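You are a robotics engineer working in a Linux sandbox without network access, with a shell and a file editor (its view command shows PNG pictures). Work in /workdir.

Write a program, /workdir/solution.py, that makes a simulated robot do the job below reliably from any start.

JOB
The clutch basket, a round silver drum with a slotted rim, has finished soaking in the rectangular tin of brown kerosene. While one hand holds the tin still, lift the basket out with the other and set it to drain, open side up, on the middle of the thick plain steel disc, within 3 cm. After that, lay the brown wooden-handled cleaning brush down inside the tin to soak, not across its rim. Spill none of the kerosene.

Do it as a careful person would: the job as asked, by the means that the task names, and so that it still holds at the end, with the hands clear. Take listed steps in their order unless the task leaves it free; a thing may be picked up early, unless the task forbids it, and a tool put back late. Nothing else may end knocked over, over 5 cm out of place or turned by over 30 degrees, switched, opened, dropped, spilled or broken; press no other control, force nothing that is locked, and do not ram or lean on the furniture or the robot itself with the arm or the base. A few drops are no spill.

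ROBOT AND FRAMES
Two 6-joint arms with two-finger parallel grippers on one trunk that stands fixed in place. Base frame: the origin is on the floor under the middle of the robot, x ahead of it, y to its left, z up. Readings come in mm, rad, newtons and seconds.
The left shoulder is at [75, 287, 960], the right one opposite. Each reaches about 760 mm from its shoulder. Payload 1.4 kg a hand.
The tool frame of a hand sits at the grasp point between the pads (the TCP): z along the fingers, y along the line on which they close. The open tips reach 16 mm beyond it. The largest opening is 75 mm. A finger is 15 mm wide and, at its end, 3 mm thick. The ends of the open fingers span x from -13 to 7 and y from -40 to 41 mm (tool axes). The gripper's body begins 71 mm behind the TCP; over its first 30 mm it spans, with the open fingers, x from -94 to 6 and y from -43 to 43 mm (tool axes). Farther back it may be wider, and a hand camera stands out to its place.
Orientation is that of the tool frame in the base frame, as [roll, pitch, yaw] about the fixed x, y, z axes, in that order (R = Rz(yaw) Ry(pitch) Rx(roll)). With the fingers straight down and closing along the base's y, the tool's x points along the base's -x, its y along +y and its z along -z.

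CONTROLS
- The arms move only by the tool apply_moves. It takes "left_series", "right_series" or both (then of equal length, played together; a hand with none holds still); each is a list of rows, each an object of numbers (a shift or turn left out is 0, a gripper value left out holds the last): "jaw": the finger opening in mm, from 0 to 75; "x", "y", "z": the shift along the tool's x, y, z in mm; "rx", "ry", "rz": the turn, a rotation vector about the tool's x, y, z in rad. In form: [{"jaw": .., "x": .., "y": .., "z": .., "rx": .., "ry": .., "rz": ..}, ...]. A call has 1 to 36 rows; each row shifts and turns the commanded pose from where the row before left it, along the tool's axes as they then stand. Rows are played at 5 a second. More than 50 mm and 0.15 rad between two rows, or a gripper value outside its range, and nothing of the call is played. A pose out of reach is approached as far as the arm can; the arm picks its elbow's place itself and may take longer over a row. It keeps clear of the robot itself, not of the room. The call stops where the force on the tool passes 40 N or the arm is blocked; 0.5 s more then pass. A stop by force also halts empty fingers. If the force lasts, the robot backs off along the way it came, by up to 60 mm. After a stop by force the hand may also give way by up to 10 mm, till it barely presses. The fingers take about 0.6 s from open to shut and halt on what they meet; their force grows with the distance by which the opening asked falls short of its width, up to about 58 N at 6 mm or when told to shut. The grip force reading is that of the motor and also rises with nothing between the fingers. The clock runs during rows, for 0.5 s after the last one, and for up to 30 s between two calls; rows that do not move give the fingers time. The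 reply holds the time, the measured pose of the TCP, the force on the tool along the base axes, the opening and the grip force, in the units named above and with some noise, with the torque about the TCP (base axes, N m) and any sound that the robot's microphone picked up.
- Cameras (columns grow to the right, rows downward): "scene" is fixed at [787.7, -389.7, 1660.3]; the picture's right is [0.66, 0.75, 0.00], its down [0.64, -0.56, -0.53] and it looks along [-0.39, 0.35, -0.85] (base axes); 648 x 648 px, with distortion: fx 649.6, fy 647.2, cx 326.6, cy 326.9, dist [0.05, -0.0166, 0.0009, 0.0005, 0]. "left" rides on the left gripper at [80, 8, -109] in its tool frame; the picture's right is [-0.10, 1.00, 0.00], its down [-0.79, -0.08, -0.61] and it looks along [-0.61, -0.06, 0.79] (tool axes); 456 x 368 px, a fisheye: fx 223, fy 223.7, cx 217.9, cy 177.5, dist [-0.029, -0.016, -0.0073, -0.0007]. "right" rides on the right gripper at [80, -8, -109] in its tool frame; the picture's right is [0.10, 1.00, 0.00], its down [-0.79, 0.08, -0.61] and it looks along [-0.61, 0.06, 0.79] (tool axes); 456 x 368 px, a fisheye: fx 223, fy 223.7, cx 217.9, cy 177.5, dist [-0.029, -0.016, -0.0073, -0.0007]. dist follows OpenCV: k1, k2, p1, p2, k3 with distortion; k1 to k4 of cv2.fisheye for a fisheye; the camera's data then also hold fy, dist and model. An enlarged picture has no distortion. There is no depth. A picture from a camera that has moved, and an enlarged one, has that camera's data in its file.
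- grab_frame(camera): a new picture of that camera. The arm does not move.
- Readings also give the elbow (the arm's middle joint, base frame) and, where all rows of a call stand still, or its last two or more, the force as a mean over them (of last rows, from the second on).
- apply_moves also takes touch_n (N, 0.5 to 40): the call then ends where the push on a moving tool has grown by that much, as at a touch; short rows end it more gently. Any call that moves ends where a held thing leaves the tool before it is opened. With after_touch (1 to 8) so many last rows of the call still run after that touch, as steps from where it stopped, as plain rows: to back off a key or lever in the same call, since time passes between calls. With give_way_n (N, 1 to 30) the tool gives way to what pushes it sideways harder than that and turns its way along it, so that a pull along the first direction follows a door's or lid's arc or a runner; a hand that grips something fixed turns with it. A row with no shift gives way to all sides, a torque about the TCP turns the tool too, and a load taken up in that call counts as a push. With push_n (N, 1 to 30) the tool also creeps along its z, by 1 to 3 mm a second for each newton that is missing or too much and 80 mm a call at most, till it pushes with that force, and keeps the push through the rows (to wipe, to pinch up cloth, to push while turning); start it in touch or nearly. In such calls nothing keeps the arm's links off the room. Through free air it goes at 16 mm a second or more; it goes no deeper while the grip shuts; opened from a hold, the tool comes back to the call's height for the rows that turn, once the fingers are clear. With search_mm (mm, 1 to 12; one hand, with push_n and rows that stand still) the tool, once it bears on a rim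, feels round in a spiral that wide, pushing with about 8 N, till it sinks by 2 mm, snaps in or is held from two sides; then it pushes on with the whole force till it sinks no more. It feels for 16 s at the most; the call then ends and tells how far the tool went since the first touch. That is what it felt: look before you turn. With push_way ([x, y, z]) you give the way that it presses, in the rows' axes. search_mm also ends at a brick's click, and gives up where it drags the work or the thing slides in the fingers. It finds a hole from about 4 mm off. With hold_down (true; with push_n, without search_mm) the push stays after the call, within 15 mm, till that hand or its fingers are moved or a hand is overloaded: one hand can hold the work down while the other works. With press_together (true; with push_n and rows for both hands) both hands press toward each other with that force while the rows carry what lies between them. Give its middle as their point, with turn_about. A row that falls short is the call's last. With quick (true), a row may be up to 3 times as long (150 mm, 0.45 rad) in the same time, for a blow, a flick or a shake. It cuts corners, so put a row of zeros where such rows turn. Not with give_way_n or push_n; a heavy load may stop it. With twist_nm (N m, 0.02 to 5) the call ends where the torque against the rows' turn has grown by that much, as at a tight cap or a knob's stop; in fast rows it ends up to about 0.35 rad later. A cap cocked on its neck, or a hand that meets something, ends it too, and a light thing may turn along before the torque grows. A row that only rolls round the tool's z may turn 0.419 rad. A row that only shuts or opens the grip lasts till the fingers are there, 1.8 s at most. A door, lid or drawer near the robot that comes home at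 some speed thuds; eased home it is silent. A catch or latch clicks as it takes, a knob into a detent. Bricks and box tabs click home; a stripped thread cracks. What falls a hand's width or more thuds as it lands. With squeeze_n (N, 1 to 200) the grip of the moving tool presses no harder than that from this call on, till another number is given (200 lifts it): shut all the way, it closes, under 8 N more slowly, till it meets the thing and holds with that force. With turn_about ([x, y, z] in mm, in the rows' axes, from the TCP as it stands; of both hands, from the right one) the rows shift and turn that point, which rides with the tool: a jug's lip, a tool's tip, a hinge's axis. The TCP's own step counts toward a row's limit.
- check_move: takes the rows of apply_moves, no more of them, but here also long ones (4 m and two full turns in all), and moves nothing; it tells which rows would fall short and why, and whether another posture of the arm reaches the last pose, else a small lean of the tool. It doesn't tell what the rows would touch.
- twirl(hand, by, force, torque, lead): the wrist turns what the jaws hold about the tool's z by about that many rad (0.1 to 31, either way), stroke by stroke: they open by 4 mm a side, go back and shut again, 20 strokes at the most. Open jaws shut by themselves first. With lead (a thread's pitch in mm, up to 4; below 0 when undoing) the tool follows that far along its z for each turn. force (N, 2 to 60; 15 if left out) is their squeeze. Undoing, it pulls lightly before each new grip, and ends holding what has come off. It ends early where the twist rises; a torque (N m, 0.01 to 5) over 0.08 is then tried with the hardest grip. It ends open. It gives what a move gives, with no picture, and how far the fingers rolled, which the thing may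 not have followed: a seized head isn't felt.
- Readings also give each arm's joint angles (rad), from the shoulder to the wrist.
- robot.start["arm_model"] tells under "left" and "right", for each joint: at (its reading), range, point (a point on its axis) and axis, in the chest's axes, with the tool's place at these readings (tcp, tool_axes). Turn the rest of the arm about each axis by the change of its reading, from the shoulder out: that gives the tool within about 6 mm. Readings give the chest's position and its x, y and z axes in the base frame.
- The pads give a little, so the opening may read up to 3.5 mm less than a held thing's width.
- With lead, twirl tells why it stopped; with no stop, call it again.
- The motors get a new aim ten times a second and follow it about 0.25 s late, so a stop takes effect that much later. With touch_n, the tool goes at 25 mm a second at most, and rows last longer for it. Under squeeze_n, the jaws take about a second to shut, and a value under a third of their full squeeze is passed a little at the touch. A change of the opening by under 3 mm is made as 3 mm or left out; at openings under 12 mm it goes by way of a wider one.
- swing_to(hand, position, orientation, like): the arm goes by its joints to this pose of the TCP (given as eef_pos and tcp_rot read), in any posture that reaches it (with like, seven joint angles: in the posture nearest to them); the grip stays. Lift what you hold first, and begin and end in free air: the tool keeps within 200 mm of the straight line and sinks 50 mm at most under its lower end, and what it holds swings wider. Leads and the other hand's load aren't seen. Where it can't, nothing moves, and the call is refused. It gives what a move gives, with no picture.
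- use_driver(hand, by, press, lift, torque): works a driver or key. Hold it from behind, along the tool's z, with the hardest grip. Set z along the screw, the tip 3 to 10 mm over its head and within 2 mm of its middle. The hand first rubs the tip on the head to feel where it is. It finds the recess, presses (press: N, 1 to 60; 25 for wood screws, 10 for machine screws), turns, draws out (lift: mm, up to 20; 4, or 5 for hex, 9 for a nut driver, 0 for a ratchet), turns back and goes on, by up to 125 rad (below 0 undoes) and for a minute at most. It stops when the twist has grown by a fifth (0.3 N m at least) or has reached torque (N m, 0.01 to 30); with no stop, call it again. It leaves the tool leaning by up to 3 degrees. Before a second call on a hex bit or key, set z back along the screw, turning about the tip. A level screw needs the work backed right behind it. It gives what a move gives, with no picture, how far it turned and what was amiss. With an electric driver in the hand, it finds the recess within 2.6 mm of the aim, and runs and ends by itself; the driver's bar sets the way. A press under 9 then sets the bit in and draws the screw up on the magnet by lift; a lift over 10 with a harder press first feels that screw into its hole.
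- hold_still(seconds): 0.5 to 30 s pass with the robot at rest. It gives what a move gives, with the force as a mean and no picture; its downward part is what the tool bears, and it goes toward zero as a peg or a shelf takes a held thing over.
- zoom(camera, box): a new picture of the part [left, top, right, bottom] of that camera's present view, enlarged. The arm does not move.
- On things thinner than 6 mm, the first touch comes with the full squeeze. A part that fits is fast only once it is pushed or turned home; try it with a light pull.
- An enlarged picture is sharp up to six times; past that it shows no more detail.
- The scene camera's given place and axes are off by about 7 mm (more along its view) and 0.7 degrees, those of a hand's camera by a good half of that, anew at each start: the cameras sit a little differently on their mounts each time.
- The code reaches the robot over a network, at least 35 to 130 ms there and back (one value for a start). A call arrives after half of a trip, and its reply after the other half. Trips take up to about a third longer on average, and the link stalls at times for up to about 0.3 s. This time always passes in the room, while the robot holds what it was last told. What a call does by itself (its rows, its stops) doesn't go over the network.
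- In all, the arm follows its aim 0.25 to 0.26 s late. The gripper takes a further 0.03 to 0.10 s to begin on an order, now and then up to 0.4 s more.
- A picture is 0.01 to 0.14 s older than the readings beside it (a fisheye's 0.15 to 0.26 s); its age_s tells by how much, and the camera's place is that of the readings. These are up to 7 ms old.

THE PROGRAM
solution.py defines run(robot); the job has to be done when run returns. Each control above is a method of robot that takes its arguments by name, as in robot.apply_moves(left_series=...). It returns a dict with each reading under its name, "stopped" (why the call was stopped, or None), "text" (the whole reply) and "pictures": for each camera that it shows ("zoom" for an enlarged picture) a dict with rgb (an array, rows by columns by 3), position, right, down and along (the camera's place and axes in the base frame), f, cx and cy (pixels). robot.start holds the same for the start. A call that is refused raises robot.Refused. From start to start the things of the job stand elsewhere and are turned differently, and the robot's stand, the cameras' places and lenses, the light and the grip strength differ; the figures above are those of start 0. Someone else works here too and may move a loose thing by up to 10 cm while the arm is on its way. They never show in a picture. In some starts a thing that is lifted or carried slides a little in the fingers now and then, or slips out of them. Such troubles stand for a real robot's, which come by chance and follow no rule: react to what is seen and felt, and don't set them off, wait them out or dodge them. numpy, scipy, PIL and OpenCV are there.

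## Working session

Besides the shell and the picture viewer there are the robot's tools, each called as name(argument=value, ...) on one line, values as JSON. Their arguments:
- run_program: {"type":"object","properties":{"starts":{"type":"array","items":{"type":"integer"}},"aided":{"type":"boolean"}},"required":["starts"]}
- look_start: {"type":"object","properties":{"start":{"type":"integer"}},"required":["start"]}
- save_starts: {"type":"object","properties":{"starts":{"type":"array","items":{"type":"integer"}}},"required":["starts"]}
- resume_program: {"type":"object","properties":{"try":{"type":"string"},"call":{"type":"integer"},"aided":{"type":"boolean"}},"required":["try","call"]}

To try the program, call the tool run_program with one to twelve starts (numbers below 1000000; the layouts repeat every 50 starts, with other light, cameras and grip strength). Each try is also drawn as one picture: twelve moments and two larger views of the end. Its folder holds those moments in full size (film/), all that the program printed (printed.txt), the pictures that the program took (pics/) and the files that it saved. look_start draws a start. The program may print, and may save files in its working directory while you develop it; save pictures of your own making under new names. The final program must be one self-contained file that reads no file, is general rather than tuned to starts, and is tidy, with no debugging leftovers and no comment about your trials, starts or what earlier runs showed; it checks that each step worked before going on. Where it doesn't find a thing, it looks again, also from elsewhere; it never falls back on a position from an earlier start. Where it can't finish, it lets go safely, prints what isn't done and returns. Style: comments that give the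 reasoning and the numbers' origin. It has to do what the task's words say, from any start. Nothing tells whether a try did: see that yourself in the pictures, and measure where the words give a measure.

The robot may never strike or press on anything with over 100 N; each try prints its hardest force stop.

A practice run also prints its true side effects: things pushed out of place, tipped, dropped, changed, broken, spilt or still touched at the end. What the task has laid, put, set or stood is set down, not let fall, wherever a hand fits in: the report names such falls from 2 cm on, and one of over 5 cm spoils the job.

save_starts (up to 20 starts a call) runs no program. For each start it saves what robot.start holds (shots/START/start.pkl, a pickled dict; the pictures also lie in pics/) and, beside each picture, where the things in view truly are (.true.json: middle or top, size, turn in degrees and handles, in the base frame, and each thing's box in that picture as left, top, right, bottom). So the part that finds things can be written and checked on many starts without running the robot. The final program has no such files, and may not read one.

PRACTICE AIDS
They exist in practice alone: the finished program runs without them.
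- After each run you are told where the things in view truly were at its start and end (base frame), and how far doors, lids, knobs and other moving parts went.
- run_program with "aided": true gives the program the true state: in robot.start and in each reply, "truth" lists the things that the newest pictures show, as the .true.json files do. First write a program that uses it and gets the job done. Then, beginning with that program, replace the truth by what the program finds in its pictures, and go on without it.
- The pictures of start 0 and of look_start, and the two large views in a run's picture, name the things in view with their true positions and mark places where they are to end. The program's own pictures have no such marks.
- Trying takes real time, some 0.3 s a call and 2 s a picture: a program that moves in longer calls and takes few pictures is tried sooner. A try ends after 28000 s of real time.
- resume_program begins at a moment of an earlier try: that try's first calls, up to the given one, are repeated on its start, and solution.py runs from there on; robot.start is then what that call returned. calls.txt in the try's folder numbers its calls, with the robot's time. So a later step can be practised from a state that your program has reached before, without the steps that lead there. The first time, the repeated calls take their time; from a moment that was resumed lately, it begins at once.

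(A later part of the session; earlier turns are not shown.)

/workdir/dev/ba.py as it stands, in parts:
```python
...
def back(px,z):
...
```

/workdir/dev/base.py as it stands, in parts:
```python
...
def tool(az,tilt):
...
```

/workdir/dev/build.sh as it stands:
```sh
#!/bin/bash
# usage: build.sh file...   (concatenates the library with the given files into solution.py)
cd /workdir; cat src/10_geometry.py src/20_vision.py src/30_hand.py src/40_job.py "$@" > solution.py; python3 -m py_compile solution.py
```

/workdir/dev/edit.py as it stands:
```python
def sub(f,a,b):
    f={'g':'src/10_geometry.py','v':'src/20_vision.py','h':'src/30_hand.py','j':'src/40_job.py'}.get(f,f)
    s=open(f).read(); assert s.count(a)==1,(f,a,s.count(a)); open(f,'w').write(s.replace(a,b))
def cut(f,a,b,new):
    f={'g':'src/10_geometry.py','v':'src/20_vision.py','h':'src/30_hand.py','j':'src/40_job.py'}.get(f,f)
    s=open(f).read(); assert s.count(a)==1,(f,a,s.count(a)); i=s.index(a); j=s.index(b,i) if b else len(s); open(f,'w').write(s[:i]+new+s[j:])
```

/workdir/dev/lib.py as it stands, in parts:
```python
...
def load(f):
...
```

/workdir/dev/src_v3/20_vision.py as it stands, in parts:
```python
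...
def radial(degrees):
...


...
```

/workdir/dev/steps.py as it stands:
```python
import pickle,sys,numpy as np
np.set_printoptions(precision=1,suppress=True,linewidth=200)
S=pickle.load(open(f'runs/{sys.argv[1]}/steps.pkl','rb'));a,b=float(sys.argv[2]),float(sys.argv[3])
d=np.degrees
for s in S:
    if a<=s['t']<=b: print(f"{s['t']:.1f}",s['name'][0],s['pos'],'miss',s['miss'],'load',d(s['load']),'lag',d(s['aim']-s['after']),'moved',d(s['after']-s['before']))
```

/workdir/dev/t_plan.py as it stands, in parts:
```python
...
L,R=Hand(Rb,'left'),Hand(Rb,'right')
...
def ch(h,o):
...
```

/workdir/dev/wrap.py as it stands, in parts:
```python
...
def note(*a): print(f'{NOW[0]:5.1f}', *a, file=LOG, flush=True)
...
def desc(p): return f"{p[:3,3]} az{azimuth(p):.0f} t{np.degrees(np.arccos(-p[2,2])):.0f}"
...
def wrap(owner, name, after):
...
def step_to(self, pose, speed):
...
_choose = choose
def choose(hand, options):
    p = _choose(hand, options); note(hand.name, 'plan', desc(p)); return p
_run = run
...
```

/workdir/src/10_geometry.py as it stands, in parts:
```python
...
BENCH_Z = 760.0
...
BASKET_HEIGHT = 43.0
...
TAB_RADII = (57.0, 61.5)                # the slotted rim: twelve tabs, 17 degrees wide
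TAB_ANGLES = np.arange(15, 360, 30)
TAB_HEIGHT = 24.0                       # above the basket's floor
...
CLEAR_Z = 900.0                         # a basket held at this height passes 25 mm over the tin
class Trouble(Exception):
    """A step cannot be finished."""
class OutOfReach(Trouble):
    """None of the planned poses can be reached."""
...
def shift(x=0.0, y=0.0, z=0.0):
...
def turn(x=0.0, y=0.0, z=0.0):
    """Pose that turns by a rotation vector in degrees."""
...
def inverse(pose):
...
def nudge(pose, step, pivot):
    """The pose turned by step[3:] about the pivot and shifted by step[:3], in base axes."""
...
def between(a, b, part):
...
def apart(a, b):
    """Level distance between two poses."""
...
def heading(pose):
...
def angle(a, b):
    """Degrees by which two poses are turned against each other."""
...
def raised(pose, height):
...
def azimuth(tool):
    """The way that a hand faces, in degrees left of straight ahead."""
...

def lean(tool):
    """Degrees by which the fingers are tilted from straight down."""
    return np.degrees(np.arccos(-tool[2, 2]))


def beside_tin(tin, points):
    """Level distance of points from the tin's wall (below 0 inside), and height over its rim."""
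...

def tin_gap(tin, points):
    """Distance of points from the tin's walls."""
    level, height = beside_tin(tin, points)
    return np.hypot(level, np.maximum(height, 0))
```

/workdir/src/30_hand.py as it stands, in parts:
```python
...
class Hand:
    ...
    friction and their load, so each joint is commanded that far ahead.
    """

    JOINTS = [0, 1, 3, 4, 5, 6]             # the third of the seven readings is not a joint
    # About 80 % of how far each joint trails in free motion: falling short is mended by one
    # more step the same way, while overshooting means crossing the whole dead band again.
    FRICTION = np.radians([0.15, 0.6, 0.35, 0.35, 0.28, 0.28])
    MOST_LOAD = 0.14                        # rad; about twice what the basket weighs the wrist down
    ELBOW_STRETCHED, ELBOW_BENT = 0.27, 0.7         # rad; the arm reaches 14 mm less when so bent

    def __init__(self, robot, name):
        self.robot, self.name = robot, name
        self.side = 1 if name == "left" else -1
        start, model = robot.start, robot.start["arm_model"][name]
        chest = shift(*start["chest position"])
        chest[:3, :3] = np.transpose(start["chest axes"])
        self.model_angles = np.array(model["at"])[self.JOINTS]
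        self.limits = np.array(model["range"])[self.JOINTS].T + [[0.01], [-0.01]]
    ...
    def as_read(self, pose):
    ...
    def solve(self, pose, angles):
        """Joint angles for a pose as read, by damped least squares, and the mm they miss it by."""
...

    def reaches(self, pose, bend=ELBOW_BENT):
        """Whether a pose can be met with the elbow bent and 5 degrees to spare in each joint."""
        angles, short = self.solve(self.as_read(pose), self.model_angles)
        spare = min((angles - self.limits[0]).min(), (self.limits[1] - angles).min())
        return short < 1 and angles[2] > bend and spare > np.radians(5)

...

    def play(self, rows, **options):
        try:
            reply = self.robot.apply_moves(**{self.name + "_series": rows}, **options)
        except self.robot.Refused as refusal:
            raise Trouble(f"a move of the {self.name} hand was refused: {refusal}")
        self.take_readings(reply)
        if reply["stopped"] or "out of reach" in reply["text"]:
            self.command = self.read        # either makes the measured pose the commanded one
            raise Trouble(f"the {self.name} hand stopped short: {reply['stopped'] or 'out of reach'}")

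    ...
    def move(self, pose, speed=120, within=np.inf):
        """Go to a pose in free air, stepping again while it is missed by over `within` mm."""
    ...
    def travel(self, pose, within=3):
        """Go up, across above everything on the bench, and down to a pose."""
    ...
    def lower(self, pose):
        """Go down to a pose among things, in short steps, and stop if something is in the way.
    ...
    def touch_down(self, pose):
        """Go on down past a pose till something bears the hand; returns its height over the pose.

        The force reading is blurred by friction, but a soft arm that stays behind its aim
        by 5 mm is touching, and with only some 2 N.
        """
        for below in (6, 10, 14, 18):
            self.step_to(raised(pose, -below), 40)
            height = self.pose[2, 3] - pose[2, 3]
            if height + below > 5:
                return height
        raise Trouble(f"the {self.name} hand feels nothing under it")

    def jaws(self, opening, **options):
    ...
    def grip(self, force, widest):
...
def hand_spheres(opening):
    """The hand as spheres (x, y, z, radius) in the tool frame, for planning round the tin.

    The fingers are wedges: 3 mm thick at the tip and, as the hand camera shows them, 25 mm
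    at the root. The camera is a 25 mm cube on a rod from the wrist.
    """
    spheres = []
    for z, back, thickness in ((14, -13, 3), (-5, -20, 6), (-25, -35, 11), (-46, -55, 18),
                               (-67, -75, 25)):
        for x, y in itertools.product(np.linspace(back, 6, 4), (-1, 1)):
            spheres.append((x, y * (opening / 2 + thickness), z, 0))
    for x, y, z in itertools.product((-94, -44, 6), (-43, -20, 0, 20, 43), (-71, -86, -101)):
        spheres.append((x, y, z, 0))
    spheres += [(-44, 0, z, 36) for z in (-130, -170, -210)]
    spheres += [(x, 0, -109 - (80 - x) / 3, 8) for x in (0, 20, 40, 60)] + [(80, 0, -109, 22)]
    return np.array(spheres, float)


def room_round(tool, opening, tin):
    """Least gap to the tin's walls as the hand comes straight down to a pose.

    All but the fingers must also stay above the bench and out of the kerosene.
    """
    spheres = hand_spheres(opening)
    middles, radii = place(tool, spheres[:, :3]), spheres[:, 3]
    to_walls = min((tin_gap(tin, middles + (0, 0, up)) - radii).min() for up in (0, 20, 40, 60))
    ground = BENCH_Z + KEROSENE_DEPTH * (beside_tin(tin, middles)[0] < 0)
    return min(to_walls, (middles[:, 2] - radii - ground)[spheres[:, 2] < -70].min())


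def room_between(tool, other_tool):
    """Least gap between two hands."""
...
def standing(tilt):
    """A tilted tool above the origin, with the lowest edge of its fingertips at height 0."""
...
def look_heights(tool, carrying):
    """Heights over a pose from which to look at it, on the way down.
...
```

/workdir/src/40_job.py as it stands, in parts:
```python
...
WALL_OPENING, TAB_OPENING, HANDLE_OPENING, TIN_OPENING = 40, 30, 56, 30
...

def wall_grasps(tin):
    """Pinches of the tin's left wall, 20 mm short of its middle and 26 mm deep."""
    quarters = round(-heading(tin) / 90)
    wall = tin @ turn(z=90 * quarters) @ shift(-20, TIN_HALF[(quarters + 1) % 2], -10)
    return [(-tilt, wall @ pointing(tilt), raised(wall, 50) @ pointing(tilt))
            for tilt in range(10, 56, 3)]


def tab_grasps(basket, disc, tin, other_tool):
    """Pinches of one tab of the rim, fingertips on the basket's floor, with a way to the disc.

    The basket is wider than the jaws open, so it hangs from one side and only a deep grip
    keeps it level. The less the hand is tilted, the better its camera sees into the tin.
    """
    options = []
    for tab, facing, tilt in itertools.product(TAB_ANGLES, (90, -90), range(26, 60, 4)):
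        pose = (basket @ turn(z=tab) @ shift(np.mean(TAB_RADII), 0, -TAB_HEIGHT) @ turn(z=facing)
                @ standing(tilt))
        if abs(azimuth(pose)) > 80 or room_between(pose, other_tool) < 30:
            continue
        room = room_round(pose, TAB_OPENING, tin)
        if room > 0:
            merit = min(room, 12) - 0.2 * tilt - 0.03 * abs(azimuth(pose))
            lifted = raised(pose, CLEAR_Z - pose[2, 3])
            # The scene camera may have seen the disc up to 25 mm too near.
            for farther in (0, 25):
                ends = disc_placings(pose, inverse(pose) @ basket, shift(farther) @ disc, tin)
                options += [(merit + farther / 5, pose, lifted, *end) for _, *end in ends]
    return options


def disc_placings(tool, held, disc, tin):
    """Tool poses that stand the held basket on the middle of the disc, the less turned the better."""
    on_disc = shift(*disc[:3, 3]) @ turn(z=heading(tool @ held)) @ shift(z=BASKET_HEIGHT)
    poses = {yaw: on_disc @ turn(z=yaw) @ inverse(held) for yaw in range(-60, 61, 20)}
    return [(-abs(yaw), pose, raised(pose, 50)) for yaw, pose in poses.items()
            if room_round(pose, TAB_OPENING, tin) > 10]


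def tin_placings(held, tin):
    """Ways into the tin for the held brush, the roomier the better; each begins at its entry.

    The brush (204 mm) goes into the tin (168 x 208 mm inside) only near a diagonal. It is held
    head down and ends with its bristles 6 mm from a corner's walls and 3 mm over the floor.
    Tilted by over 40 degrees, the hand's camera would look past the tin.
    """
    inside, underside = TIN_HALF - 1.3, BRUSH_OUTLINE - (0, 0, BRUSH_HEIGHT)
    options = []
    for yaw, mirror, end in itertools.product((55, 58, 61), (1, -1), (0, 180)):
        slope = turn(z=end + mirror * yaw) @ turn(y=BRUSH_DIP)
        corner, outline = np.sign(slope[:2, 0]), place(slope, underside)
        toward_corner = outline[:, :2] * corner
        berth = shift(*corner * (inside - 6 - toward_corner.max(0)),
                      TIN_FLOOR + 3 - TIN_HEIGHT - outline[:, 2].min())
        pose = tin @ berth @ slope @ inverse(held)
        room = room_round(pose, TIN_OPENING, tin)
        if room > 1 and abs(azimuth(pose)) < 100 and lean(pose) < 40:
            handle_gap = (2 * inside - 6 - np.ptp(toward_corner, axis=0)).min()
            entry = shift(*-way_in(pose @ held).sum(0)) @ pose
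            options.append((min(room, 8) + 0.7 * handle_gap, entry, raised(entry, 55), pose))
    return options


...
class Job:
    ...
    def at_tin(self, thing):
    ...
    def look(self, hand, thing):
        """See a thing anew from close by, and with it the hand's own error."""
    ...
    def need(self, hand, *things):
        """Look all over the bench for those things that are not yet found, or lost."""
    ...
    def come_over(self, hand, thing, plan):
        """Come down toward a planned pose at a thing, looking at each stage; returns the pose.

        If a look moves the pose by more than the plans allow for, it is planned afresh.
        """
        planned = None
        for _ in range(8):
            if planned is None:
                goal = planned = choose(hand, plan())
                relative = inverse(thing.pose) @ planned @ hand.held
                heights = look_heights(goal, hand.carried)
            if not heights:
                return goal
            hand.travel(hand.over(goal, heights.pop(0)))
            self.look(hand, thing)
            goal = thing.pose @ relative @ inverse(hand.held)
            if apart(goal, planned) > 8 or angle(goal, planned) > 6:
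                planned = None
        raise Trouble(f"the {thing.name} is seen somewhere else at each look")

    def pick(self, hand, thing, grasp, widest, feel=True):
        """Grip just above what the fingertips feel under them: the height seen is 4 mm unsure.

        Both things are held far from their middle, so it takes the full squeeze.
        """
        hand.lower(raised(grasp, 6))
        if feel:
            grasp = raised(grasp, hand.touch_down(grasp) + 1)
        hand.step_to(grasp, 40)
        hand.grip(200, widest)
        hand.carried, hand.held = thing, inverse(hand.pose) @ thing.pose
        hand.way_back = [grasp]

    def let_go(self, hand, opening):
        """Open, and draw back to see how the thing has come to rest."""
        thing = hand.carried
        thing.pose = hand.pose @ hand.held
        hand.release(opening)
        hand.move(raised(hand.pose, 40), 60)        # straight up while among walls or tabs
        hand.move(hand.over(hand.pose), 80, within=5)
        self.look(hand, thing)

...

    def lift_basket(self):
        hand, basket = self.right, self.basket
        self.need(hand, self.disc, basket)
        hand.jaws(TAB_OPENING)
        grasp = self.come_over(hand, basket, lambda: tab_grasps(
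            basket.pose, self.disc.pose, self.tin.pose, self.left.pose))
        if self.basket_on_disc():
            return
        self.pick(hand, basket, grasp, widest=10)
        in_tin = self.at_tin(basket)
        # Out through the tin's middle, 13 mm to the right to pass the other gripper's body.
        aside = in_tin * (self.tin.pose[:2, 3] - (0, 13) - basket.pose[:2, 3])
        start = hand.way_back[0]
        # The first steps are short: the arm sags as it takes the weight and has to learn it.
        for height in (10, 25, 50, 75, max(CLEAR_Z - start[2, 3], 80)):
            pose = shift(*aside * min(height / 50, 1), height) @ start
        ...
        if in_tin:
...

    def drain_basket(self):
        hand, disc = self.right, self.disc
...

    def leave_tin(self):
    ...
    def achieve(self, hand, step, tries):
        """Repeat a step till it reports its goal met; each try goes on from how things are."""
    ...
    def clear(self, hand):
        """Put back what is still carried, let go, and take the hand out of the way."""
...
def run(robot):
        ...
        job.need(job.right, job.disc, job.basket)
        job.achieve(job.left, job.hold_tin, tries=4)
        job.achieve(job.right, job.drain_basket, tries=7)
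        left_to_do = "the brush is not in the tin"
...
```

```bash
cd /workdir && python3 dev/steps.py 015_start3 122 128; python3 dev/steps.py 015_start2 102 113; cat > dev/lag2.py <<'EOF'
import pickle,glob,numpy as np
np.set_printoptions(precision=2,suppress=True,linewidth=200)
d=np.degrees
for name in('left','right'):
  for car in (None,'basket','brush'):
    S=[dict(s,run=f) for f in glob.glob('runs/015_*/steps.pkl') for s in pickle.load(open(f,'rb')) if s['name']==name and s['carried']==car and s['pos'][2]>845]
    if not S: continue
    lag=d(np.array([s['aim']-s['after'] for s in S]));mv=d(np.array([s['after']-s['before'] for s in S]))
    print(name,car,len(S))
    for j in range(6):
        o=[]
        for lo,hi in((-99,-3),(-3,-.5),(-.5,-.08),(.08,.5),(.5,3),(3,99)):
            m=(mv[:,j]>lo)&(mv[:,j]<=hi);o.append(f'{lag[m,j].mean():5.2f}±{lag[m,j].std():.2f}' if m.sum()>2 else '    -     ')
        print(' ',j,' '.join(o))
EOF
python3 dev/lag2.py
```

```text
122.7 l [515.8 382.8 825. ] miss [-2.2  1.1 -1.2  0.1  0.1  0.1] load [-0.2 -0.4  0.7 -0.4  0.1  0.1] lag [ 0.1  0.4  0.3 -0.3 -0.3 -0.1] moved [  0.    4.7  10.6 -15.1  -0.1  -0.1]
125.0 l [513.7 382.4 802.8] miss [-1.2  0.6 -1.7  0.1 -0.   0.1] load [-0.1 -0.2  0.7 -0.4  0.   0.1] lag [ 0.1  0.5  0.5 -0.2 -0.4  0.1] moved [ 0.1  1.9  2.  -3.9 -0.1 -0. ]
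126.2 l [513.6 380.7 782.9] miss [-2.   0.3  1.1 -0.2 -0.   0.1] load [-0.  -0.1  0.7 -0.4 -0.1  0.1] lag [ 0.3  1.   0.4 -0.7 -0.2  0.1] moved [ 0.   1.8  1.1 -2.7 -0.6  0. ]
127.5 l [513.6 380.7 770.9] miss [-1.6  0.2 12.1 -0.1 -0.  -0.2] load [ 0.1  0.4  0.7 -0.4 -0.1  0.1] lag [ 0.4  2.8  0.2 -2.3  0.3  0.3] moved [ 0.1  0.1  0.1 -0.3  0.  -0.3]
102.4 r [598.3 -45.2 860.8] miss [ 0.6 -0.  -2.4 -0.2 -0.1 -0.2] load [-0.   0.9 -0.8  0.4  0.5 -0.1] lag [ 0.   1.  -0.1  0.2  0.3  0.1] moved [ 0.1  0.9  3.2 -4.1  0.4  0.1]
103.5 r [598.  -44.6 841.8] miss [-1.  -0.6 -5.6 -0.4  0.3 -0.1] load [-0.   0.9 -0.5  0.4  0.5 -0.1] lag [-0.1  1.  -0.2  0.2 -0.1 -0. ] moved [ 0.1  0.9  3.2 -3.8  0.   0.1]
104.7 r [597.8 -44.1 822.7] miss [-2.  -0.8 -4.9 -0.4  0.7  0.1] load [-0.   0.9 -0.5  0.4  0.2 -0.1] lag [-0.1  1.1 -0.1 -0.2 -0.   0.1] moved [ 0.   1.1  2.  -2.9 -0.3 -0. ]
105.9 r [597.5 -43.6 803.6] miss [-0.2 -0.7 -4.9 -0.4  0.4 -0.1] load [-0.   0.9 -0.5  0.1  0.2 -0.1] lag [ 0.   0.7  0.5 -0.5  0.3  0.2] moved [ 0.   1.9  1.  -3.2  0.3  0.1]
106.9 r [597.5 -43.6 803.6] miss [-1.6 -2.1 -9.3 -0.4  0.5 -0.1] load [-0.   0.9  0.1 -0.2  0.2 -0. ] lag [ 0.  -0.5 -0.   0.1 -0.2  0. ] moved [-0.  -0.   1.1 -0.9 -0.  -0. ]
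107.9 r [597.5 -43.6 803.6] miss [-2.7 -1.6 -7.5 -0.6  0.8  0. ] load [-0.   0.1  0.1 -0.2  0.1 -0. ] lag [ 0.  -1.1 -0.4 -0.  -0.2  0.1] moved [ 0.1 -0.1 -0.4  0.8 -0.1 -0. ]
108.8 r [597.5 -43.6 803.6] miss [ 3.1 -0.1  5.1  0.5 -0.9 -0.2] load [-0.  -0.5 -0.  -0.2  0.1 -0. ] lag [ 0.1 -0.6 -0.6  0.2 -0.1  0. ] moved [-0.2 -1.2  0.1 -0.9  0.1  0.1]
110.1 r [597.5 -43.6 803.6] miss [ 2.4  1.9  6.1  0.3 -0.8  0. ] load [-0.  -0.5 -0.3 -0.1  0.1 -0. ] lag [ 0.   0.5 -0.4  0.5 -0.4 -0.1] moved [ 0.2  0.1 -0.5  0.5  0.1 -0.1]
111.5 r [597.5 -43.6 791.6] miss [ 2.2  0.7  5.   0.4 -0.5 -0.2] load [-0.  -0.1 -0.3  0.1 -0.1 -0. ] lag [-0.1  0.8  0.4 -0.3 -0.5 -0. ] moved [-0.1  1.2  0.6 -1.4 -0.1  0.2]
112.6 r [597.5 -43.6 787.6] miss [ 1.5  1.5  5.1  0.2 -0.4  0. ] load [-0.  -0.1 -0.3  0.1 -0.1 -0. ] lag [-0.   0.7  0.6 -0.6 -0.3 -0.3] moved [ 0.1  0.4  0.  -0.3  0.  -0.1]
left None 148
  0 -0.13±0.26 -0.07±0.24 -0.08±0.15  0.17±0.18  0.19±0.14     -     
  1 -0.73±0.39 -0.61±0.69 -0.68±0.64  0.30±0.65  0.63±0.31  0.62±0.24
  2 -0.43±0.59 -0.48±0.73 -0.25±0.42  0.01±0.53 -0.03±0.43  0.29±0.51
  3 -0.22±0.38 -0.04±0.39 -0.12±0.41 -0.03±0.44  0.30±0.34  0.26±0.47
  4 -0.26±0.52 -0.14±0.41 -0.19±0.18  0.20±0.28  0.37±0.12  0.33±0.18
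  5 -0.36±0.14 -0.34±0.43 -0.10±0.20  0.18±0.17  0.19±0.32  0.37±0.17
left brush 101
  0 -0.17±0.11     -       0.00±0.12  0.15±0.13  0.28±0.12  0.17±0.07
  1 -1.07±0.23 -1.15±0.35 -1.29±0.57  0.24±0.41  0.38±0.26  0.61±0.32
  2 -0.76±0.59 -0.53±0.53 -0.51±0.15  0.19±0.11  0.11±0.69  0.17±0.57
  3 -0.57±0.59 -0.57±0.60 -0.40±0.21 -0.25±0.47 -0.04±0.27  0.04±0.41
  4     -          -      -0.36±0.27  0.05±0.21  0.00±0.17 -0.12±0.38
  5     -          -      -0.04±0.15  0.17±0.24  0.35±0.24  0.31±0.13
right None 112
  0 -0.19±0.10 -0.24±0.16 -0.13±0.13 -0.05±0.13  0.12±0.15  0.17±0.17
  1 -0.47±0.54 -0.86±0.61 -0.86±0.34  0.38±0.72  0.88±0.31  0.50±0.33
  2 -0.10±0.60 -0.18±0.48 -0.04±0.60 -0.00±0.53  0.19±0.77  0.01±0.63
  3 -0.26±0.51  0.01±0.38 -0.02±0.40  0.06±0.40  0.20±0.31  0.32±0.41
  4 -0.32±0.20 -0.30±0.14 -0.17±0.24  0.15±0.25  0.49±0.16  0.37±0.22
  5 -0.37±0.11 -0.16±0.21 -0.15±0.19 -0.01±0.21  0.22±0.14  0.16±0.22
right basket 86
  0 -0.12±0.10 -0.20±0.09 -0.10±0.12  0.01±0.15     -          -     
  1 -2.13±1.10 -3.52±1.28 -3.02±0.71 -1.96±0.75 -1.94±0.68 -2.32±1.04
  2 -2.54±0.76 -2.47±0.49 -1.90±0.46 -1.70±0.54 -1.76±1.02 -2.88±2.02
  3 -5.33±1.75 -5.53±1.70 -5.60±1.65 -5.26±1.55 -4.40±0.90 -4.48±1.18
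  4 -1.39±0.41 -0.62±0.98 -0.73±0.98  0.23±0.97 -0.09±0.79     -     
  5  1.18±0.27  1.25±0.33  1.35±0.37  1.62±0.25  1.53±0.36     -     
```

```bash
cd /workdir && python3 dev/steps.py 015_start3 35 42 | cut -c1-150; python3 dev/steps.py 015_start3 52 60 | cut -c1-150; cat > dev/x.py <<'EOF'
from t_plan import *
for ty in (-30,20,70):
  tin=shift(610,ty,835);basket=raised(tin,-29)
  for tab in (255,285,315):
    o=[]
    for tilt in range(30,59,4):
        pose=(basket @ turn(z=tab) @ shift(np.mean(TAB_RADII), 0, -TAB_HEIGHT) @ turn(z=90) @ standing(tilt))
        a,s=R.solve(pose,R.model_angles);b,s2=R.solve(raised(pose,75),R.model_angles)
        o.append(f"t{tilt}:{a[2] if s<1 else 0:.2f}/{b[2] if s2<1 else 0:.2f} r{room_round(pose,30,tin):.0f}")
    print(ty,round(azimuth(pose)),' '.join(o))
EOF
python3 dev/x.py
```

```text
35.5 r [634.8  13.9 890.7] miss [-1.3 -1.  -0.3 -0.1  0.1  0.1] load [-0.2 -0.2  0.8 -0.5 -0.2  0. ] lag [-0.3  0.8  0.5  0.  -0.4  0. ] moved [-0.2  
37.9 r [633.8  12.7 870.3] miss [-1.3 -1.7 -4.7 -0.4  0.5 -0.1] load [-0.2  0.2  0.8 -0.3 -0.2  0. ] lag [-0.3  0.6  0.9 -0.8 -0.6  0.1] moved [-0.2  
39.1 r [634.1  12.3 847.9] miss [-3.6 -1.9 -6.  -0.4  0.6 -0.2] load [-0.2  0.2  0.8 -0.5 -0.3  0. ] lag [-0.4  0.9  0.  -0.6 -0.8 -0. ] moved [-0.   
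40.3 r [634.5  11.9 825.5] miss [-0.4 -1.  -3.6  0.   0.4  0.1] load [-0.2  0.3  0.4 -0.5 -0.5  0. ] lag [-0.2  0.6  0.7 -0.7 -0.5 -0.3] moved [-0.3  
41.5 r [634.8  11.6 803.1] miss [ 5.8  4.9 13.9  1.3 -2.1  0.2] load [-0.2  0.3  0.4 -0.5 -0.5  0. ] lag [-0.3  1.7  0.8  0.8 -0.4  0.1] moved [ 0.1  
53.8 r [599.8  12.2 876.8] miss [ 0.3 -1.1  0.2  0.2 -0.4 -0.2] load [-0.1  0.   0.  -0.1  0.   0.2] lag [-0.1  1.1 -0.8  0.6 -0.4 -0.1] moved [-0.2  
55.2 r [600.8  11.1 852. ] miss [ 0.1 -0.  -0.1 -0.   0.  -0.1] load [-0.1  0.5 -0.4  0.3 -0.1  0.2] lag [-0.2  1.   0.3 -0.4 -0.5 -0.2] moved [-0.1  
56.6 r [601.9  10.  827.2] miss [-0.3 -0.  -2.1 -0.1  0.3  0.2] load [-0.1  0.5 -0.1 -0.  -0.2  0. ] lag [-0.2  0.9  0.3 -0.4 -0.2 -0.1] moved [-0.2  
58.0 r [602.9   8.9 802.4] miss [ 0.8 -0.   1.9  0.1 -0.2 -0. ] load [-0.1  0.5 -0.1 -0.  -0.2  0. ] lag [-0.2  1.3  0.2 -0.2  0.1  0.2] moved [-0.2  
59.2 r [602.9   8.9 790.4] miss [ 4.3  1.8 13.3  0.3 -1.3 -0.2] load [-0.1  0.7 -0.1 -0.  -0.2  0. ] lag [-0.   2.1  0.7 -0.5 -0.8  0.4] moved [ 0.1  
-30 -15 t30:0.81/0.50 r19 t34:0.97/0.77 r20 t38:1.10/0.94 r20 t42:1.21/1.08 r15 t46:1.31/1.20 r10 t50:1.39/1.31 r4 t54:1.47/1.40 r0 t58:1.54/1.48 r2
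-30 15 t30:0.61/0.00 r5 t34:0.87/0.64 r2 t38:1.05/0.89 r3 t42:1.19/1.07 r5 t46:1.31/1.21 r7 t50:1.41/1.34 r5 t54:1.50/1.44 r6 t58:1.58/1.54 r4
-30 45 t30:0.00/0.00 r9 t34:0.00/0.00 r6 t38:0.42/0.00 r7 t42:0.75/0.48 r8 t46:0.93/0.78 r6 t50:1.07/0.96 r4 t54:1.18/1.10 r6 t58:1.27/1.22 r4
20 -15 t30:0.00/0.00 r19 t34:0.61/0.00 r20 t38:0.81/0.55 r20 t42:0.96/0.78 r15 t46:1.08/0.94 r10 t50:1.18/1.07 r4 t54:1.26/1.18 r0 t58:1.34/1.27 r2
20 15 t30:0.00/0.00 r5 t34:0.52/0.00 r2 t38:0.82/0.58 r3 t42:1.00/0.85 r5 t46:1.14/1.03 r7 t50:1.26/1.17 r5 t54:1.36/1.29 r6 t58:1.44/1.40 r4
20 45 t30:0.00/0.00 r9 t34:0.00/0.00 r6 t38:0.00/0.00 r7 t42:0.34/0.00 r8 t46:0.72/0.47 r6 t50:0.90/0.77 r4 t54:1.04/0.95 r6 t58:1.15/1.09 r4
70 -15 t30:0.00/0.00 r19 t34:0.00/0.00 r20 t38:0.00/0.00 r20 t42:0.44/0.00 r15 t46:0.70/0.36 r10 t50:0.85/0.68 r4 t54:0.97/0.85 r0 t58:1.07/0.98 r2
70 15 t30:0.00/0.00 r5 t34:0.00/0.00 r2 t38:0.00/0.00 r3 t42:0.68/0.00 r5 t46:0.89/0.73 r7 t50:1.04/0.93 r5 t54:1.16/1.08 r6 t58:1.26/1.21 r4
70 45 t30:0.00/0.00 r9 t34:0.00/0.00 r6 t38:0.00/0.00 r7 t42:0.00/0.00 r8 t46:0.00/0.00 r6 t50:0.61/0.00 r4 t54:0.82/0.70 r6 t58:0.96/0.89 r4
```

```bash
cd /workdir && cat > dev/x.py <<'EOF'
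from edit import *
sub('g','''def lean(tool):
    """Degrees by which the fingers are tilted from straight down."""
    return np.degrees(np.arccos(-tool[2, 2]))
''','''def lean(pose):
    """Degrees by which a thing's z axis, or a hand's fingers, are off the vertical."""
    return np.degrees(np.arccos(min(abs(pose[2, 2]), 1)))


def levelled(pose):
    """A thing's pose set upright by the smallest turn."""
    axis = np.cross(pose[:3, 2], (0, 0, 1))
    upright = axis / (np.linalg.norm(axis) + 1e-9) * np.radians(lean(pose))
    return nudge(pose, np.r_[0, 0, 0, upright], pose[:3, 3])
''')
cut('g','''def tin_gap(''',None,'''def tin_gap(tin, points, side=0):
    """Distance of points from the tin's walls.

    With a side (1 outside, -1 inside), a point on the other side counts by its height alone.
    """
    level, height = beside_tin(tin, points)
    return np.where(level * side < 0, height, np.hypot(level, np.maximum(height, 0)))
''')
sub('h','''    ELBOW_STRETCHED, ELBOW_BENT = 0.27, 0.7         # rad; the arm reaches 14 mm less when so bent
''','''    # rad: the elbow at full stretch, and the bends that leave 4 and 14 mm of reach in hand.
    ELBOW_STRETCHED, ELBOW_TIGHT, ELBOW_EASY = 0.27, 0.45, 0.7
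''')
cut('h','''    def reaches(''','''    def play(''','''    def ease(self, pose):
        """1 for a pose that leaves room for corrections, falling to 0 as the arm is stretched.

        It is 0, too, where a joint is within 5 degrees of its stop.
        """
        angles, short = self.solve(self.as_read(pose), self.model_angles)
        spare = min((angles - self.limits[0]).min(), (self.limits[1] - angles).min())
        if short > 1 or spare < np.radians(5):
            return 0.0
        return np.interp(angles[2], (self.ELBOW_TIGHT, self.ELBOW_EASY), (0, 1))

    def over(self, pose, height=None):
        """A pose raised, by default clear of all things, and drawn back if the arm is too short."""
        height = max(0.0, CLEAR_Z - pose[2, 3]) if height is None else height
        most = 0.4 * (pose[2, 3] + height - BENCH_Z)        # less where things are near
        return max((shift(-back, 0, height) @ pose for back in np.linspace(0, most, 5)),
                   key=lambda above: min(self.ease(above), 0.8))

''')
sub('h','''        for below in (6, 10, 14, 18):
''','''        for below in np.arange(pose[2, 3] - self.pose[2, 3] + 8, 21, 4):
''')
sub('h','''    to_walls = min((tin_gap(tin, middles + (0, 0, up)) - radii).min() for up in (0, 20, 40, 60))
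''','''    fingers = spheres[:, 2] > -70
    side = fingers * np.sign(beside_tin(tin, tool[:3, 3])[0])       # both on the TCP's side
    to_walls = min((tin_gap(tin, middles + (0, 0, up), side) - radii).min() for up in (0, 20, 40, 60))
''')
sub('h','''(middles[:, 2] - radii - ground)[spheres[:, 2] < -70].min())''','''(middles[:, 2] - radii - ground)[~fingers].min())''')
sub('h','''[(80, 0, -109, 22)]''','''[(80, 0, -109, 26)]''')
sub('h',"The camera is a 25 mm cube on a rod from the wrist.","The camera is a 30 mm cube on a rod from the wrist.")
cut('j','''def choose(hand, options):''','''def wall_grasps''','''def choose(hand, options, former=None):
    """The first pose of the best option (merit, pose, later poses) that the hand can follow.

    Merits count like mm of room. A stretched arm costs up to 10, and an option like the former
    choice gains 4, so that the hand does not waver between two that are about as good.
    """
    def rank(option):
        return option[0] + 4 * (former is not None and angle(option[1], former) < 10)
    best, best_merit = None, -np.inf
    eases = {}                          # many options share a pose, which is tried only once
    for merit, (_, first, *later) in sorted(((rank(option), option) for option in options),
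                                            key=lambda ranked: -ranked[0]):
        if merit <= best_merit:
            break
        ease = 1.0
        for pose in (first, *later):
            if ease > 0 and id(pose) not in eases:
                eases[id(pose)] = hand.ease(pose)
                if pose is first and eases[id(pose)] > 0 and not hand.ease(hand.over(pose)):
                    eases[id(pose)] = 0.0
            ease = min(ease, eases.get(id(pose), 0.0))
        if ease > 0 and merit - 10 * (1 - ease) > best_merit:
            best, best_merit = first, merit - 10 * (1 - ease)
    if best is None:
        raise OutOfReach(f"the {hand.name} hand does not reach that far")
    return best


''')
cut('j','''def tab_grasps(''','''def tin_placings''','''def tab_grasps(basket, disc, tin, other_tool):
    """Pinches of one tab of the rim, fingertips on the basket's floor, with a way to the disc.

    The basket is wider than the jaws open, so it hangs from one side and only a deep grip
    keeps it level. The less the hand is tilted, the better its camera sees into the tin.
    """
    options, way = [], way_out(basket, tin)
    for tab, facing, tilt in itertools.product(TAB_ANGLES, (90, -90), range(20, 56, 3)):
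        grasp = (turn(z=tab) @ shift(np.mean(TAB_RADII), 0, -TAB_HEIGHT) @ turn(z=facing)
                 @ standing(tilt))
        pose, lifted = basket @ grasp, way[-2] @ grasp
        if abs(azimuth(pose)) > 80 or min(room_between(tool, other_tool) for tool in (pose, lifted)) < 20:
            continue
        room = room_round(pose, TAB_OPENING, tin)
        if room > 0:
            merit = min(room, 12) - 0.2 * lean(pose) - 0.03 * abs(azimuth(pose))
            # The scene camera may have seen the disc up to 25 mm too near.
            for farther in (0, 25):
                ends = disc_placings(way[-1] @ grasp, inverse(grasp), shift(farther) @ disc, tin)
                options += [(merit + farther / 5, pose, lifted, *end) for _, *end in ends]
    return options


def way_out(basket, tin):
    """Poses that take the basket up, level and clear of everything.

    It leaves the tin 15 mm right of the middle, to pass the other gripper's body. The first
    steps are short: the arm sags as it takes the weight and has to learn it.
    """
    end = levelled(basket)
    end[2, 3] = CLEAR_Z + 6
    if beside_tin(tin, basket[:3, 3])[0] < 0:
        end[:2, 3] = tin[:2, 3] - (4, 15)
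    way = []
    for part in (0.1, 0.25, 0.5, 0.75, 1):
        way.append(between(basket, end, part))
        way[-1][:2, 3] = between(basket, end, min(2 * part, 1))[:2, 3]
    return way


def disc_placings(tool, held, disc, tin):
    """Tool poses that stand the held basket on the middle of the disc, the less turned the better.

    The soft wrist swings 5 mm forward as the disc takes the weight, so they lie that far back.
    """
    on_disc = shift(*disc[:3, 3]) @ turn(z=heading(tool @ held)) @ shift(z=BASKET_HEIGHT)
    options = []
    for yaw in range(-60, 61, 20):
        pose = on_disc @ turn(z=yaw) @ inverse(held)
        pose = shift(*-5 * radial(azimuth(pose))) @ pose
        if room_round(pose, TAB_OPENING, tin) > 10:
            options.append((-0.2 * abs(yaw), pose, raised(pose, 50)))
    return options


''')
cut('j','''        """Come down toward a planned pose''','''    def let_go(''','''        """Come down toward a planned pose at a thing, looking at each stage; returns the pose.

        Each look gives a new plan. If that differs by much, the hand starts again from above.
        """
        goal = choose(hand, plan())
        heights = look_heights(goal, hand.carried)
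        for _ in range(8):
            hand.travel(hand.over(goal, heights.pop(0)))
            self.look(hand, thing)
            former, goal = goal, choose(hand, plan(), goal)
            if apart(goal, former) > 15 or angle(goal, former) > 8:
                heights = look_heights(goal, hand.carried)
            if not heights:
                return goal
        raise Trouble(f"the {thing.name} is seen somewhere else at each look")

    def pick(self, hand, thing, grasp, widest, feel):
        """Grip just above what the fingertips feel under them: the height seen is 4 mm unsure.

        Both things are held far from their middle, so it takes the full squeeze.
        """
        up = thing.pose[:3, 2]
        if lean(thing.pose) > 10:
            hand.lower(shift(*35 * up) @ grasp)
        hand.lower(shift(*6 * up) @ grasp)
        if feel:
            grasp = raised(grasp, hand.touch_down(grasp) + 1)
        hand.step_to(grasp, 40)
        hand.grip(200, widest)
        hand.carried, hand.held = thing, inverse(hand.pose) @ thing.pose
        hand.way_back = [grasp]

''')
cut('j','''        self.pick(hand, basket, grasp, widest=10)''','''    def drain_basket''','''        # A basket that leans after a fall would slide away under a touch.
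        self.pick(hand, basket, grasp, widest=10, feel=lean(basket.pose) < 10)
        *way, top = [pose @ inverse(hand.held) for pose in way_out(basket.pose, self.tin.pose)]
        for pose in (*way, hand.over(top, 0)):
            hand.move(pose, 60, within=4)
            hand.way_back.insert(0, pose)
        if self.at_tin(basket):
            self.robot.hold_still(seconds=2)        # the kerosene runs off into the tin

''')
sub('dev/wrap.py','''def choose(hand, options):
    p = _choose(hand, options); note(hand.name, 'plan', desc(p)); return p''','''def choose(hand, options, former=None):
    p = _choose(hand, options, former)
    if former is None or apart(p, former) > 15 or angle(p, former) > 8: note(hand.name, 'plan', desc(p))
    return p''')
EOF
python3 dev/x.py && cat > dev/t_basket.py <<'EOF'
from t_plan import *
for tx,ty in ((610,70),(610,20),(610,-30),(560,70),(510,-30)):
    tin=shift(tx,ty,835);w=choose(L,wall_grasps(tin));disc=shift(600,-290,786);o=[];t0=time.time()
    for dx,dy,ph in ((0,0,0),(-5,-28,0),(-15,-36,7),(15,-36,15),(0,-36,22),(15,25,0),(-15,25,10),(15,0,15)):
        b=shift(tx+dx,ty+dy,806)@turn(z=ph);g=ch(R,tab_grasps(b,disc,tin,w))
        o.append('NONE' if g is None else f"{desc(g)} r{room_round(g,30,tin):.0f} e{R.ease(g):.1f}")
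    b=shift(tx-5,ty-24,836)@turn(x=-33);g=ch(R,tab_grasps(b,disc,tin,w))
    o.append('lean NONE' if g is None else f"lean {g[:3,3]-tin[:3,3]} {desc(g)} r{room_round(g,30,tin):.0f}")
    print(tx,ty,' | '.join(o),f'{(time.time()-t0)/9:.1f}s')
EOF
python3 dev/t_basket.py; (python3 dev/t_plan.py $(seq 0 19) > dev/o1.txt &  python3 dev/t_plan.py $(seq 20 39) > dev/o2.txt; wait); cat dev/o1.txt dev/o2.txt | sed 's/az-0 //; s/\] \[/][/g' | awk -F'|' '{print substr($1,1,3) $2 "|" $4}' | cut -c1-150
```

```text
610 70 az-15 t47 r9 e1.0 | NONE | NONE | NONE | NONE | az-15 t53 r10 e0.1 | az-5 t44 r13 e1.0 | az0 t47 r7 e1.0 | lean [ 10.3 -76.8  24.8] az18 t52 r24 0.2s
610 20 az-15 t38 r20 e1.0 | NONE | NONE | NONE | NONE | az-15 t47 r19 e1.0 | az-5 t38 r21 e1.0 | az0 t44 r7 e1.0 | lean [ 10.3 -76.5  25.2] az18 t50 r24 0.2s
610 -30 az-15 t32 r19 e1.0 | NONE | NONE | NONE | NONE | az-15 t38 r15 e1.0 | az-5 t32 r28 e1.0 | az-30 t35 r15 e1.0 | lean [ 10.3 -76.2  25.8] az18 t45 r24 0.2s
560 70 az-15 t35 r20 e1.0 | NONE | NONE | NONE | az67 t29 r0 e1.0 | az-15 t44 r18 e1.0 | az-5 t32 r28 e1.0 | az0 t44 r7 e1.0 | lean [ 10.3 -76.3  25.5] az18 t48 r24 0.2s
510 -30 az-15 t20 r17 e1.0 | az45 t23 r4 e1.0 | az52 t23 r4 e1.0 | NONE | az67 t32 r4 e1.0 | az-15 t20 r20 e1.0 | az-5 t20 r35 e1.0 | az0 t20 r14 e1.0 | lean [ 36.9 -62.8  18.2] az50 t24 r27 0.2s
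0 [ az-15 t26 18 | [501. 243.][y112 s-50 k-30 az82 t20] tin az-55 t10 room13 el0.78 2.3s
1 [ az-15 t38 20 | [684. 243.][y105 s-20 k40 az-35 t41][y-85 s-40 k0 az-85 t41] tin az-55 t31 room11 el0.85 3.2s
2 [ az-15 t38 20 | [512. 241.][y-125 s-30 k0 az55 t20][y-70 s-40 k0 az-70 t36] tin az-55 t26 room14 el0.86 2.1s
3 [ az-15 t47 9 | [489. 348.][y-129 s-30 k0 az51 t26][y-70 s-30 k0 az-70 t36] tin az-55 t26 room15 el0.96 3.1s
4 [ az-15 t20 17 | [504. 306.][y-6 s-30 k0 az-6 t26] tin az-55 t16 room21 el1.44 0.4s
5 [ az-15 t26 18 | [499. 276.][y40 s-30 k0 az40 t26] tin az-55 t16 room21 el0.86 0.4s
6 [ az-15 t20 17 | [420. 304.][y-49 s-30 k0 az-49 t26] tin az-55 t16 room21 el1.06 0.4s
7 [ az-15 t20 17 | [453. 388.][y-71 s-30 k0 az-71 t26] tin az-55 t16 room21 el1.28 0.4s
8 [ az-15 t35 20 | [568. 351.][y-19 s-30 k0 az-19 t26] tin az-55 t16 room21 el1.07 0.4s
9 [ az-15 t20 17 | [590. 191.][y1 s-40 k0 az1 t31] tin az-55 t21 room16 el0.92 0.4s
10  az-15 t47 9 | [521. 359.][y-136 s-30 k0 az44 t26][y-70 s-30 k0 az-70 t36] tin az-55 t26 room15 el0.96 2.4s
11  az-15 t20 17 | [499. 315.][y-178 s-30 k0 az2 t26] tin az-55 t36 room17 el1.30 0.3s
12  az-15 t38 20 | [646. 196.][y176 s-30 k-0 az-4 t36][y-85 s-40 k0 az-85 t41] tin az-55 t31 room11 el0.85 2.1s
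13  az-15 t35 20 | [543. 459.][y-102 s-30 k0 az78 t26][y-70 s-30 k0 az-70 t26] tin az-55 t16 room21 el1.07 3.6s
14  az-15 t26 18 | [601. 248.][y129 s-30 k-0 az-51 t26][y-70 s-30 k0 az-70 t26] tin az-55 t16 room21 el0.86 1.9s
15  az-15 t32 19 | [524. 265.][y-22 s-40 k0 az-22 t41] tin az-55 t31 room11 el0.85 0.9s
16  az-15 t35 20 | [593. 302.][y176 s-30 k-0 az-4 t26][y-70 s-30 k0 az-70 t26] tin az-55 t16 room21 el1.07 1.7s
17  az-15 t26 18 | [460. 300.][y2 s-30 k0 az2 t26] tin az-55 t16 room21 el0.86 0.4s
18  az-15 t20 17 | [497. 360.][y-106 s-50 k15 az-91 t26] tin az-55 t16 room11 el0.77 2.2s
19  az-15 t38 20 | [514. 238.][y-42 s-40 k0 az-42 t36] tin az-55 t26 room14 el0.86 0.6s
20  az-15 t20 17 | [476. 185.][y170 s-30 k0 az-10 t26][y-85 s-40 k0 az-85 t31] tin az-55 t21 room16 el0.92 2.4s
21  az-15 t20 17 | [378. 260.][y-98 s-30 k0 az-98 t26] tin az-55 t16 room21 el1.28 0.4s
22  az-15 t20 17 | [400. 147.][y10 s-30 k0 az10 t26] tin az-55 t16 room21 el1.06 0.4s
23  az-15 t20 17 | [537. 292.][y-30 s-30 k0 az-30 t26] tin az-55 t16 room21 el1.28 0.4s
24  az-15 t20 17 | [431. 424.][y-106 s-30 k0 az74 t26] tin az-55 t36 room17 el1.30 0.4s
25  az-15 t35 20 | [578. 189.][y10 s-40 k0 az10 t31] tin az-55 t21 room16 el0.92 0.5s
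26  az-15 t26 18 | [450. 267.][y-110 s-30 k15 az-95 t26] tin az-55 t16 room21 el0.86 1.2s
27  az-15 t20 17 | [420. 229.][y142 s-20 k0 az-38 t26] tin az-55 t36 room9 el1.19 0.6s
28  az-15 t20 17 | [603. 235.][y-119 s-40 k0 az61 t36][y-85 s-40 k0 az-85 t31] tin az-55 t21 room16 el0.92 2.9s
29  az-15 t26 18 | [397. 188.][y92 s-30 k-15 az77 t26] tin az-55 t16 room21 el0.86 1.0s
30  az-15 t38 20 | [580. 227.][y-151 s-30 k0 az29 t20][y-70 s-40 k0 az-70 t36] tin az-55 t26 room14 el0.86 1.9s
31  az-15 t20 17 | [563. 196.][y141 s-30 k0 az-39 t26][y-85 s-30 k0 az-85 t26] tin az-55 t16 room21 el1.06 2.0s
32  az-15 t26 18 | [459. 274.][y114 s-30 k0 az-66 t20][y-70 s-30 k0 az-70 t26] tin az-55 t16 room21 el0.86 2.4s
33  az-15 t26 18 | [544. 239.][y35 s-30 k0 az35 t26] tin az-55 t16 room21 el0.86 0.4s
34  az-15 t26 18 | [514. 310.][y156 s-30 k-0 az-24 t20][y-70 s-30 k0 az-70 t26] tin az-55 t16 room21 el0.86 2.1s
35  az-15 t38 20 | [520. 291.][y-16 s-40 k0 az-16 t36] tin az-55 t26 room14 el0.86 0.7s
36  az-15 t26 18 | [513. 302.][y-179 s-30 k0 az1 t20][y-70 s-30 k0 az-70 t26] tin az-55 t16 room21 el0.86 1.9s
37  az-15 t26 18 | [452. 361.][y-119 s-30 k30 az-89 t26] tin az-55 t16 room21 el0.86 1.7s
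38  az-15 t35 20 | [498. 357.][y43 s-30 k0 az43 t26] tin az-55 t16 room21 el1.07 0.4s
39  az-15 t26 18 | [593. 325.][y-161 s-30 k0 az19 t26][y-70 s-30 k0 az-70 t26] tin az-55 t16 room21 el0.86 1.9s
```

```bash
cd /workdir && cat > dev/x.py <<'EOF'
from edit import *
sub('h','''leave 4 and 14 mm of reach in hand.
    ELBOW_STRETCHED, ELBOW_TIGHT, ELBOW_EASY = 0.27, 0.45, 0.7''','''leave 4 and 25 mm of reach in hand.
    ELBOW_STRETCHED, ELBOW_TIGHT, ELBOW_EASY = 0.27, 0.45, 0.85''')
sub('h','min(self.ease(above), 0.8)','min(self.ease(above), 0.6)')
cut('j','''def tab_grasps(''','''def way_out''','''def tab_pinches(basket, tin):
    """Pinches of one tab of the rim, fingertips on the basket's floor.

    The basket is wider than the jaws open, so it hangs from one side and only a deep grip
    keeps it level. The less the hand is tilted, the better its camera sees into the tin.
    """
    options = []
    for tab, facing, tilt in itertools.product(TAB_ANGLES, (90, -90), range(26, 57, 3)):
        pose = (basket @ turn(z=tab) @ shift(np.mean(TAB_RADII), 0, -TAB_HEIGHT) @ turn(z=facing)
                @ standing(tilt))
        room = room_round(pose, TAB_OPENING, tin) if abs(azimuth(pose)) < 80 else 0
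        if room > 2:
            options.append((min(room, 12) - 0.2 * lean(pose) - 0.03 * abs(azimuth(pose)), pose))
    return options


def basket_grasps(basket, disc, tin, other_tool):
    """Those pinches that pass the other hand, with a way to the disc."""
    options, (*_, halfway, top) = [], way_out(basket, tin)
    for merit, pose in tab_pinches(basket, tin):
        held = inverse(pose) @ basket
        lifted = halfway @ inverse(held)
        if min(room_between(pose, other_tool), room_between(lifted, other_tool)) > 20:
            # The scene camera may have seen the disc up to 25 mm too near.
            for farther in (0, 25):
                ends = disc_placings(top @ inverse(held), held, shift(farther) @ disc, tin)
                options += [(merit + farther / 5, pose, lifted, *end) for _, *end in ends]
    return options


''')
sub('j','''        grasp = self.come_over(hand, basket, lambda: tab_grasps(
            basket.pose, self.disc.pose, self.tin.pose, self.left.pose))
''','''        try:
            grasp = self.come_over(hand, basket, lambda: basket_grasps(
                basket.pose, self.disc.pose, self.tin.pose, self.left.pose))
        except OutOfReach:
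            if not self.at_tin(basket):
                raise
            self.clear(hand)
            self.achieve(self.left, self.centre_basket, tries=3)
            self.achieve(self.left, self.hold_tin, tries=3)
            return
''')
sub('j','''    def lift_basket(self):''','''    def centre_basket(self):
        """A basket that has fallen against the right wall leaves no room for a finger there.

        The left hand slides it back by its free side, with 12 N: enough to pull, not to lift.
        """
        hand, basket = self.left, self.basket
        self.leave_tin()
        self.need(hand, basket)
        hand.jaws(TAB_OPENING)
        grasp = self.come_over(hand, basket, lambda: tab_pinches(basket.pose, self.tin.pose))
        self.pick(hand, basket, grasp, widest=10, feel=lean(basket.pose) < 10)
        hand.move(shift(*self.tin.pose[:2, 3] - basket.pose[:2, 3]) @ grasp, 30, within=5)
        self.let_go(hand, TAB_OPENING)
        return apart(basket.pose, self.tin.pose) < 15

    def lift_basket(self):''')
sub('j',''', with 12 N: enough to pull, not to lift.''','''.''')
sub('dev/t_plan.py','tab_grasps','basket_grasps')
sub('dev/t_basket.py',"g=ch(R,tab_grasps(b,disc,tin,w))\n        o.append('NONE' if g is None","g=ch(R,basket_grasps(b,disc,tin,w));l=ch(L,tab_pinches(b,tin))\n        o.append(('L '+('NONE' if l is None else f'{desc(l)} e{L.ease(l):.1f}')) if g is None")
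sub('dev/t_basket.py','tab_grasps','basket_grasps')
EOF
python3 dev/x.py && python3 dev/t_basket.py; grep -n "def leave_tin" -A8 src/40_job.py
```

```text
610 70 az-15 t44 r12 e0.4 | L az15 t29 e1.0 | L az-8 t29 e1.0 | L az30 t38 e1.0 | L az7 t32 e1.0 | az-15 t53 r10 e0.0 | az-5 t44 r13 e0.6 | az0 t47 r7 e0.8 | lean [ 10.3 -77.   24.4] az18 t54 r24 0.3s
610 20 az-15 t41 r16 e1.0 | L az15 t35 e1.0 | L az-8 t35 e1.0 | L az0 t50 e1.0 | L az7 t38 e1.0 | az-15 t50 r15 e1.0 | az-5 t38 r21 e1.0 | az0 t44 r7 e1.0 | lean [ 10.3 -76.8  24.8] az18 t52 r24 0.3s
610 -30 az-15 t35 r20 e1.0 | L az15 t41 e0.5 | L az-8 t41 e1.0 | L az0 t50 e1.0 | L az7 t47 e1.0 | az-15 t41 r16 e1.0 | az-5 t35 r24 e1.0 | az-30 t41 r13 e1.0 | lean [ 36.9 -64.2  16.1] az50 t38 r29 0.3s
560 70 az-15 t38 r20 e1.0 | L az15 t26 e1.0 | L az-8 t26 e1.0 | L az30 t26 e1.0 | L az7 t26 e1.0 | az-15 t47 r19 e1.0 | az-5 t35 r24 e1.0 | az0 t44 r7 e1.0 | lean [ 10.3 -76.5  25.2] az18 t50 r24 0.2s
510 -30 az-15 t26 r18 e1.0 | az75 t41 r8 e1.0 | az52 t26 r3 e1.0 | L az30 t29 e1.0 | az67 t32 r4 e1.0 | az-15 t26 r15 e1.0 | az-5 t26 r35 e1.0 | az-30 t26 r17 e1.0 | lean [ 36.9 -62.9  18. ] az50 t25 r27 0.2s
381:    def leave_tin(self):
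382-        hand = self.left
383-        hand.release(WALL_OPENING)
384-        hand.move(hand.over(hand.pose), 80, within=5)
385-        self.need(hand, self.tin)
386-        self.look(hand, self.tin)
387-        return True
388-
389-    # The brush
```

```bash
cd /workdir && cat > dev/x.py <<'EOF'
from edit import *
sub('j','''            if not self.at_tin(basket):
                raise
            self.clear(hand)
            self.achieve(self.left, self.centre_basket, tries=3)
            self.achieve(self.left, self.hold_tin, tries=3)
            return
''','''            if not self.at_tin(basket) or apart(basket.pose, self.tin.pose) < 10:
                raise
            self.clear(hand)
            self.achieve(self.left, self.centre_basket, tries=3)
            return
''')
sub('j','''        self.need(hand, self.disc, basket)
        hand.jaws(TAB_OPENING)
        try:''','''        self.need(hand, self.disc, basket)
        if self.at_tin(basket) and not self.left.shut:
            self.achieve(self.left, self.hold_tin, tries=4)
        hand.jaws(TAB_OPENING)
        try:''')
sub('j','''        hand.move(shift(*self.tin.pose[:2, 3] - basket.pose[:2, 3]) @ grasp, 30, within=5)
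''','''        with contextlib.suppress(Trouble):      # however far it gets, it stays in the tin
            hand.move(shift(*self.tin.pose[:2, 3] - basket.pose[:2, 3]) @ grasp, 30, within=5)
''')
sub('j','''        job.achieve(job.left, job.hold_tin, tries=4)
''','')
EOF
python3 dev/x.py && dev/build.sh dev/wrap.py
```

```text
(no output)
```

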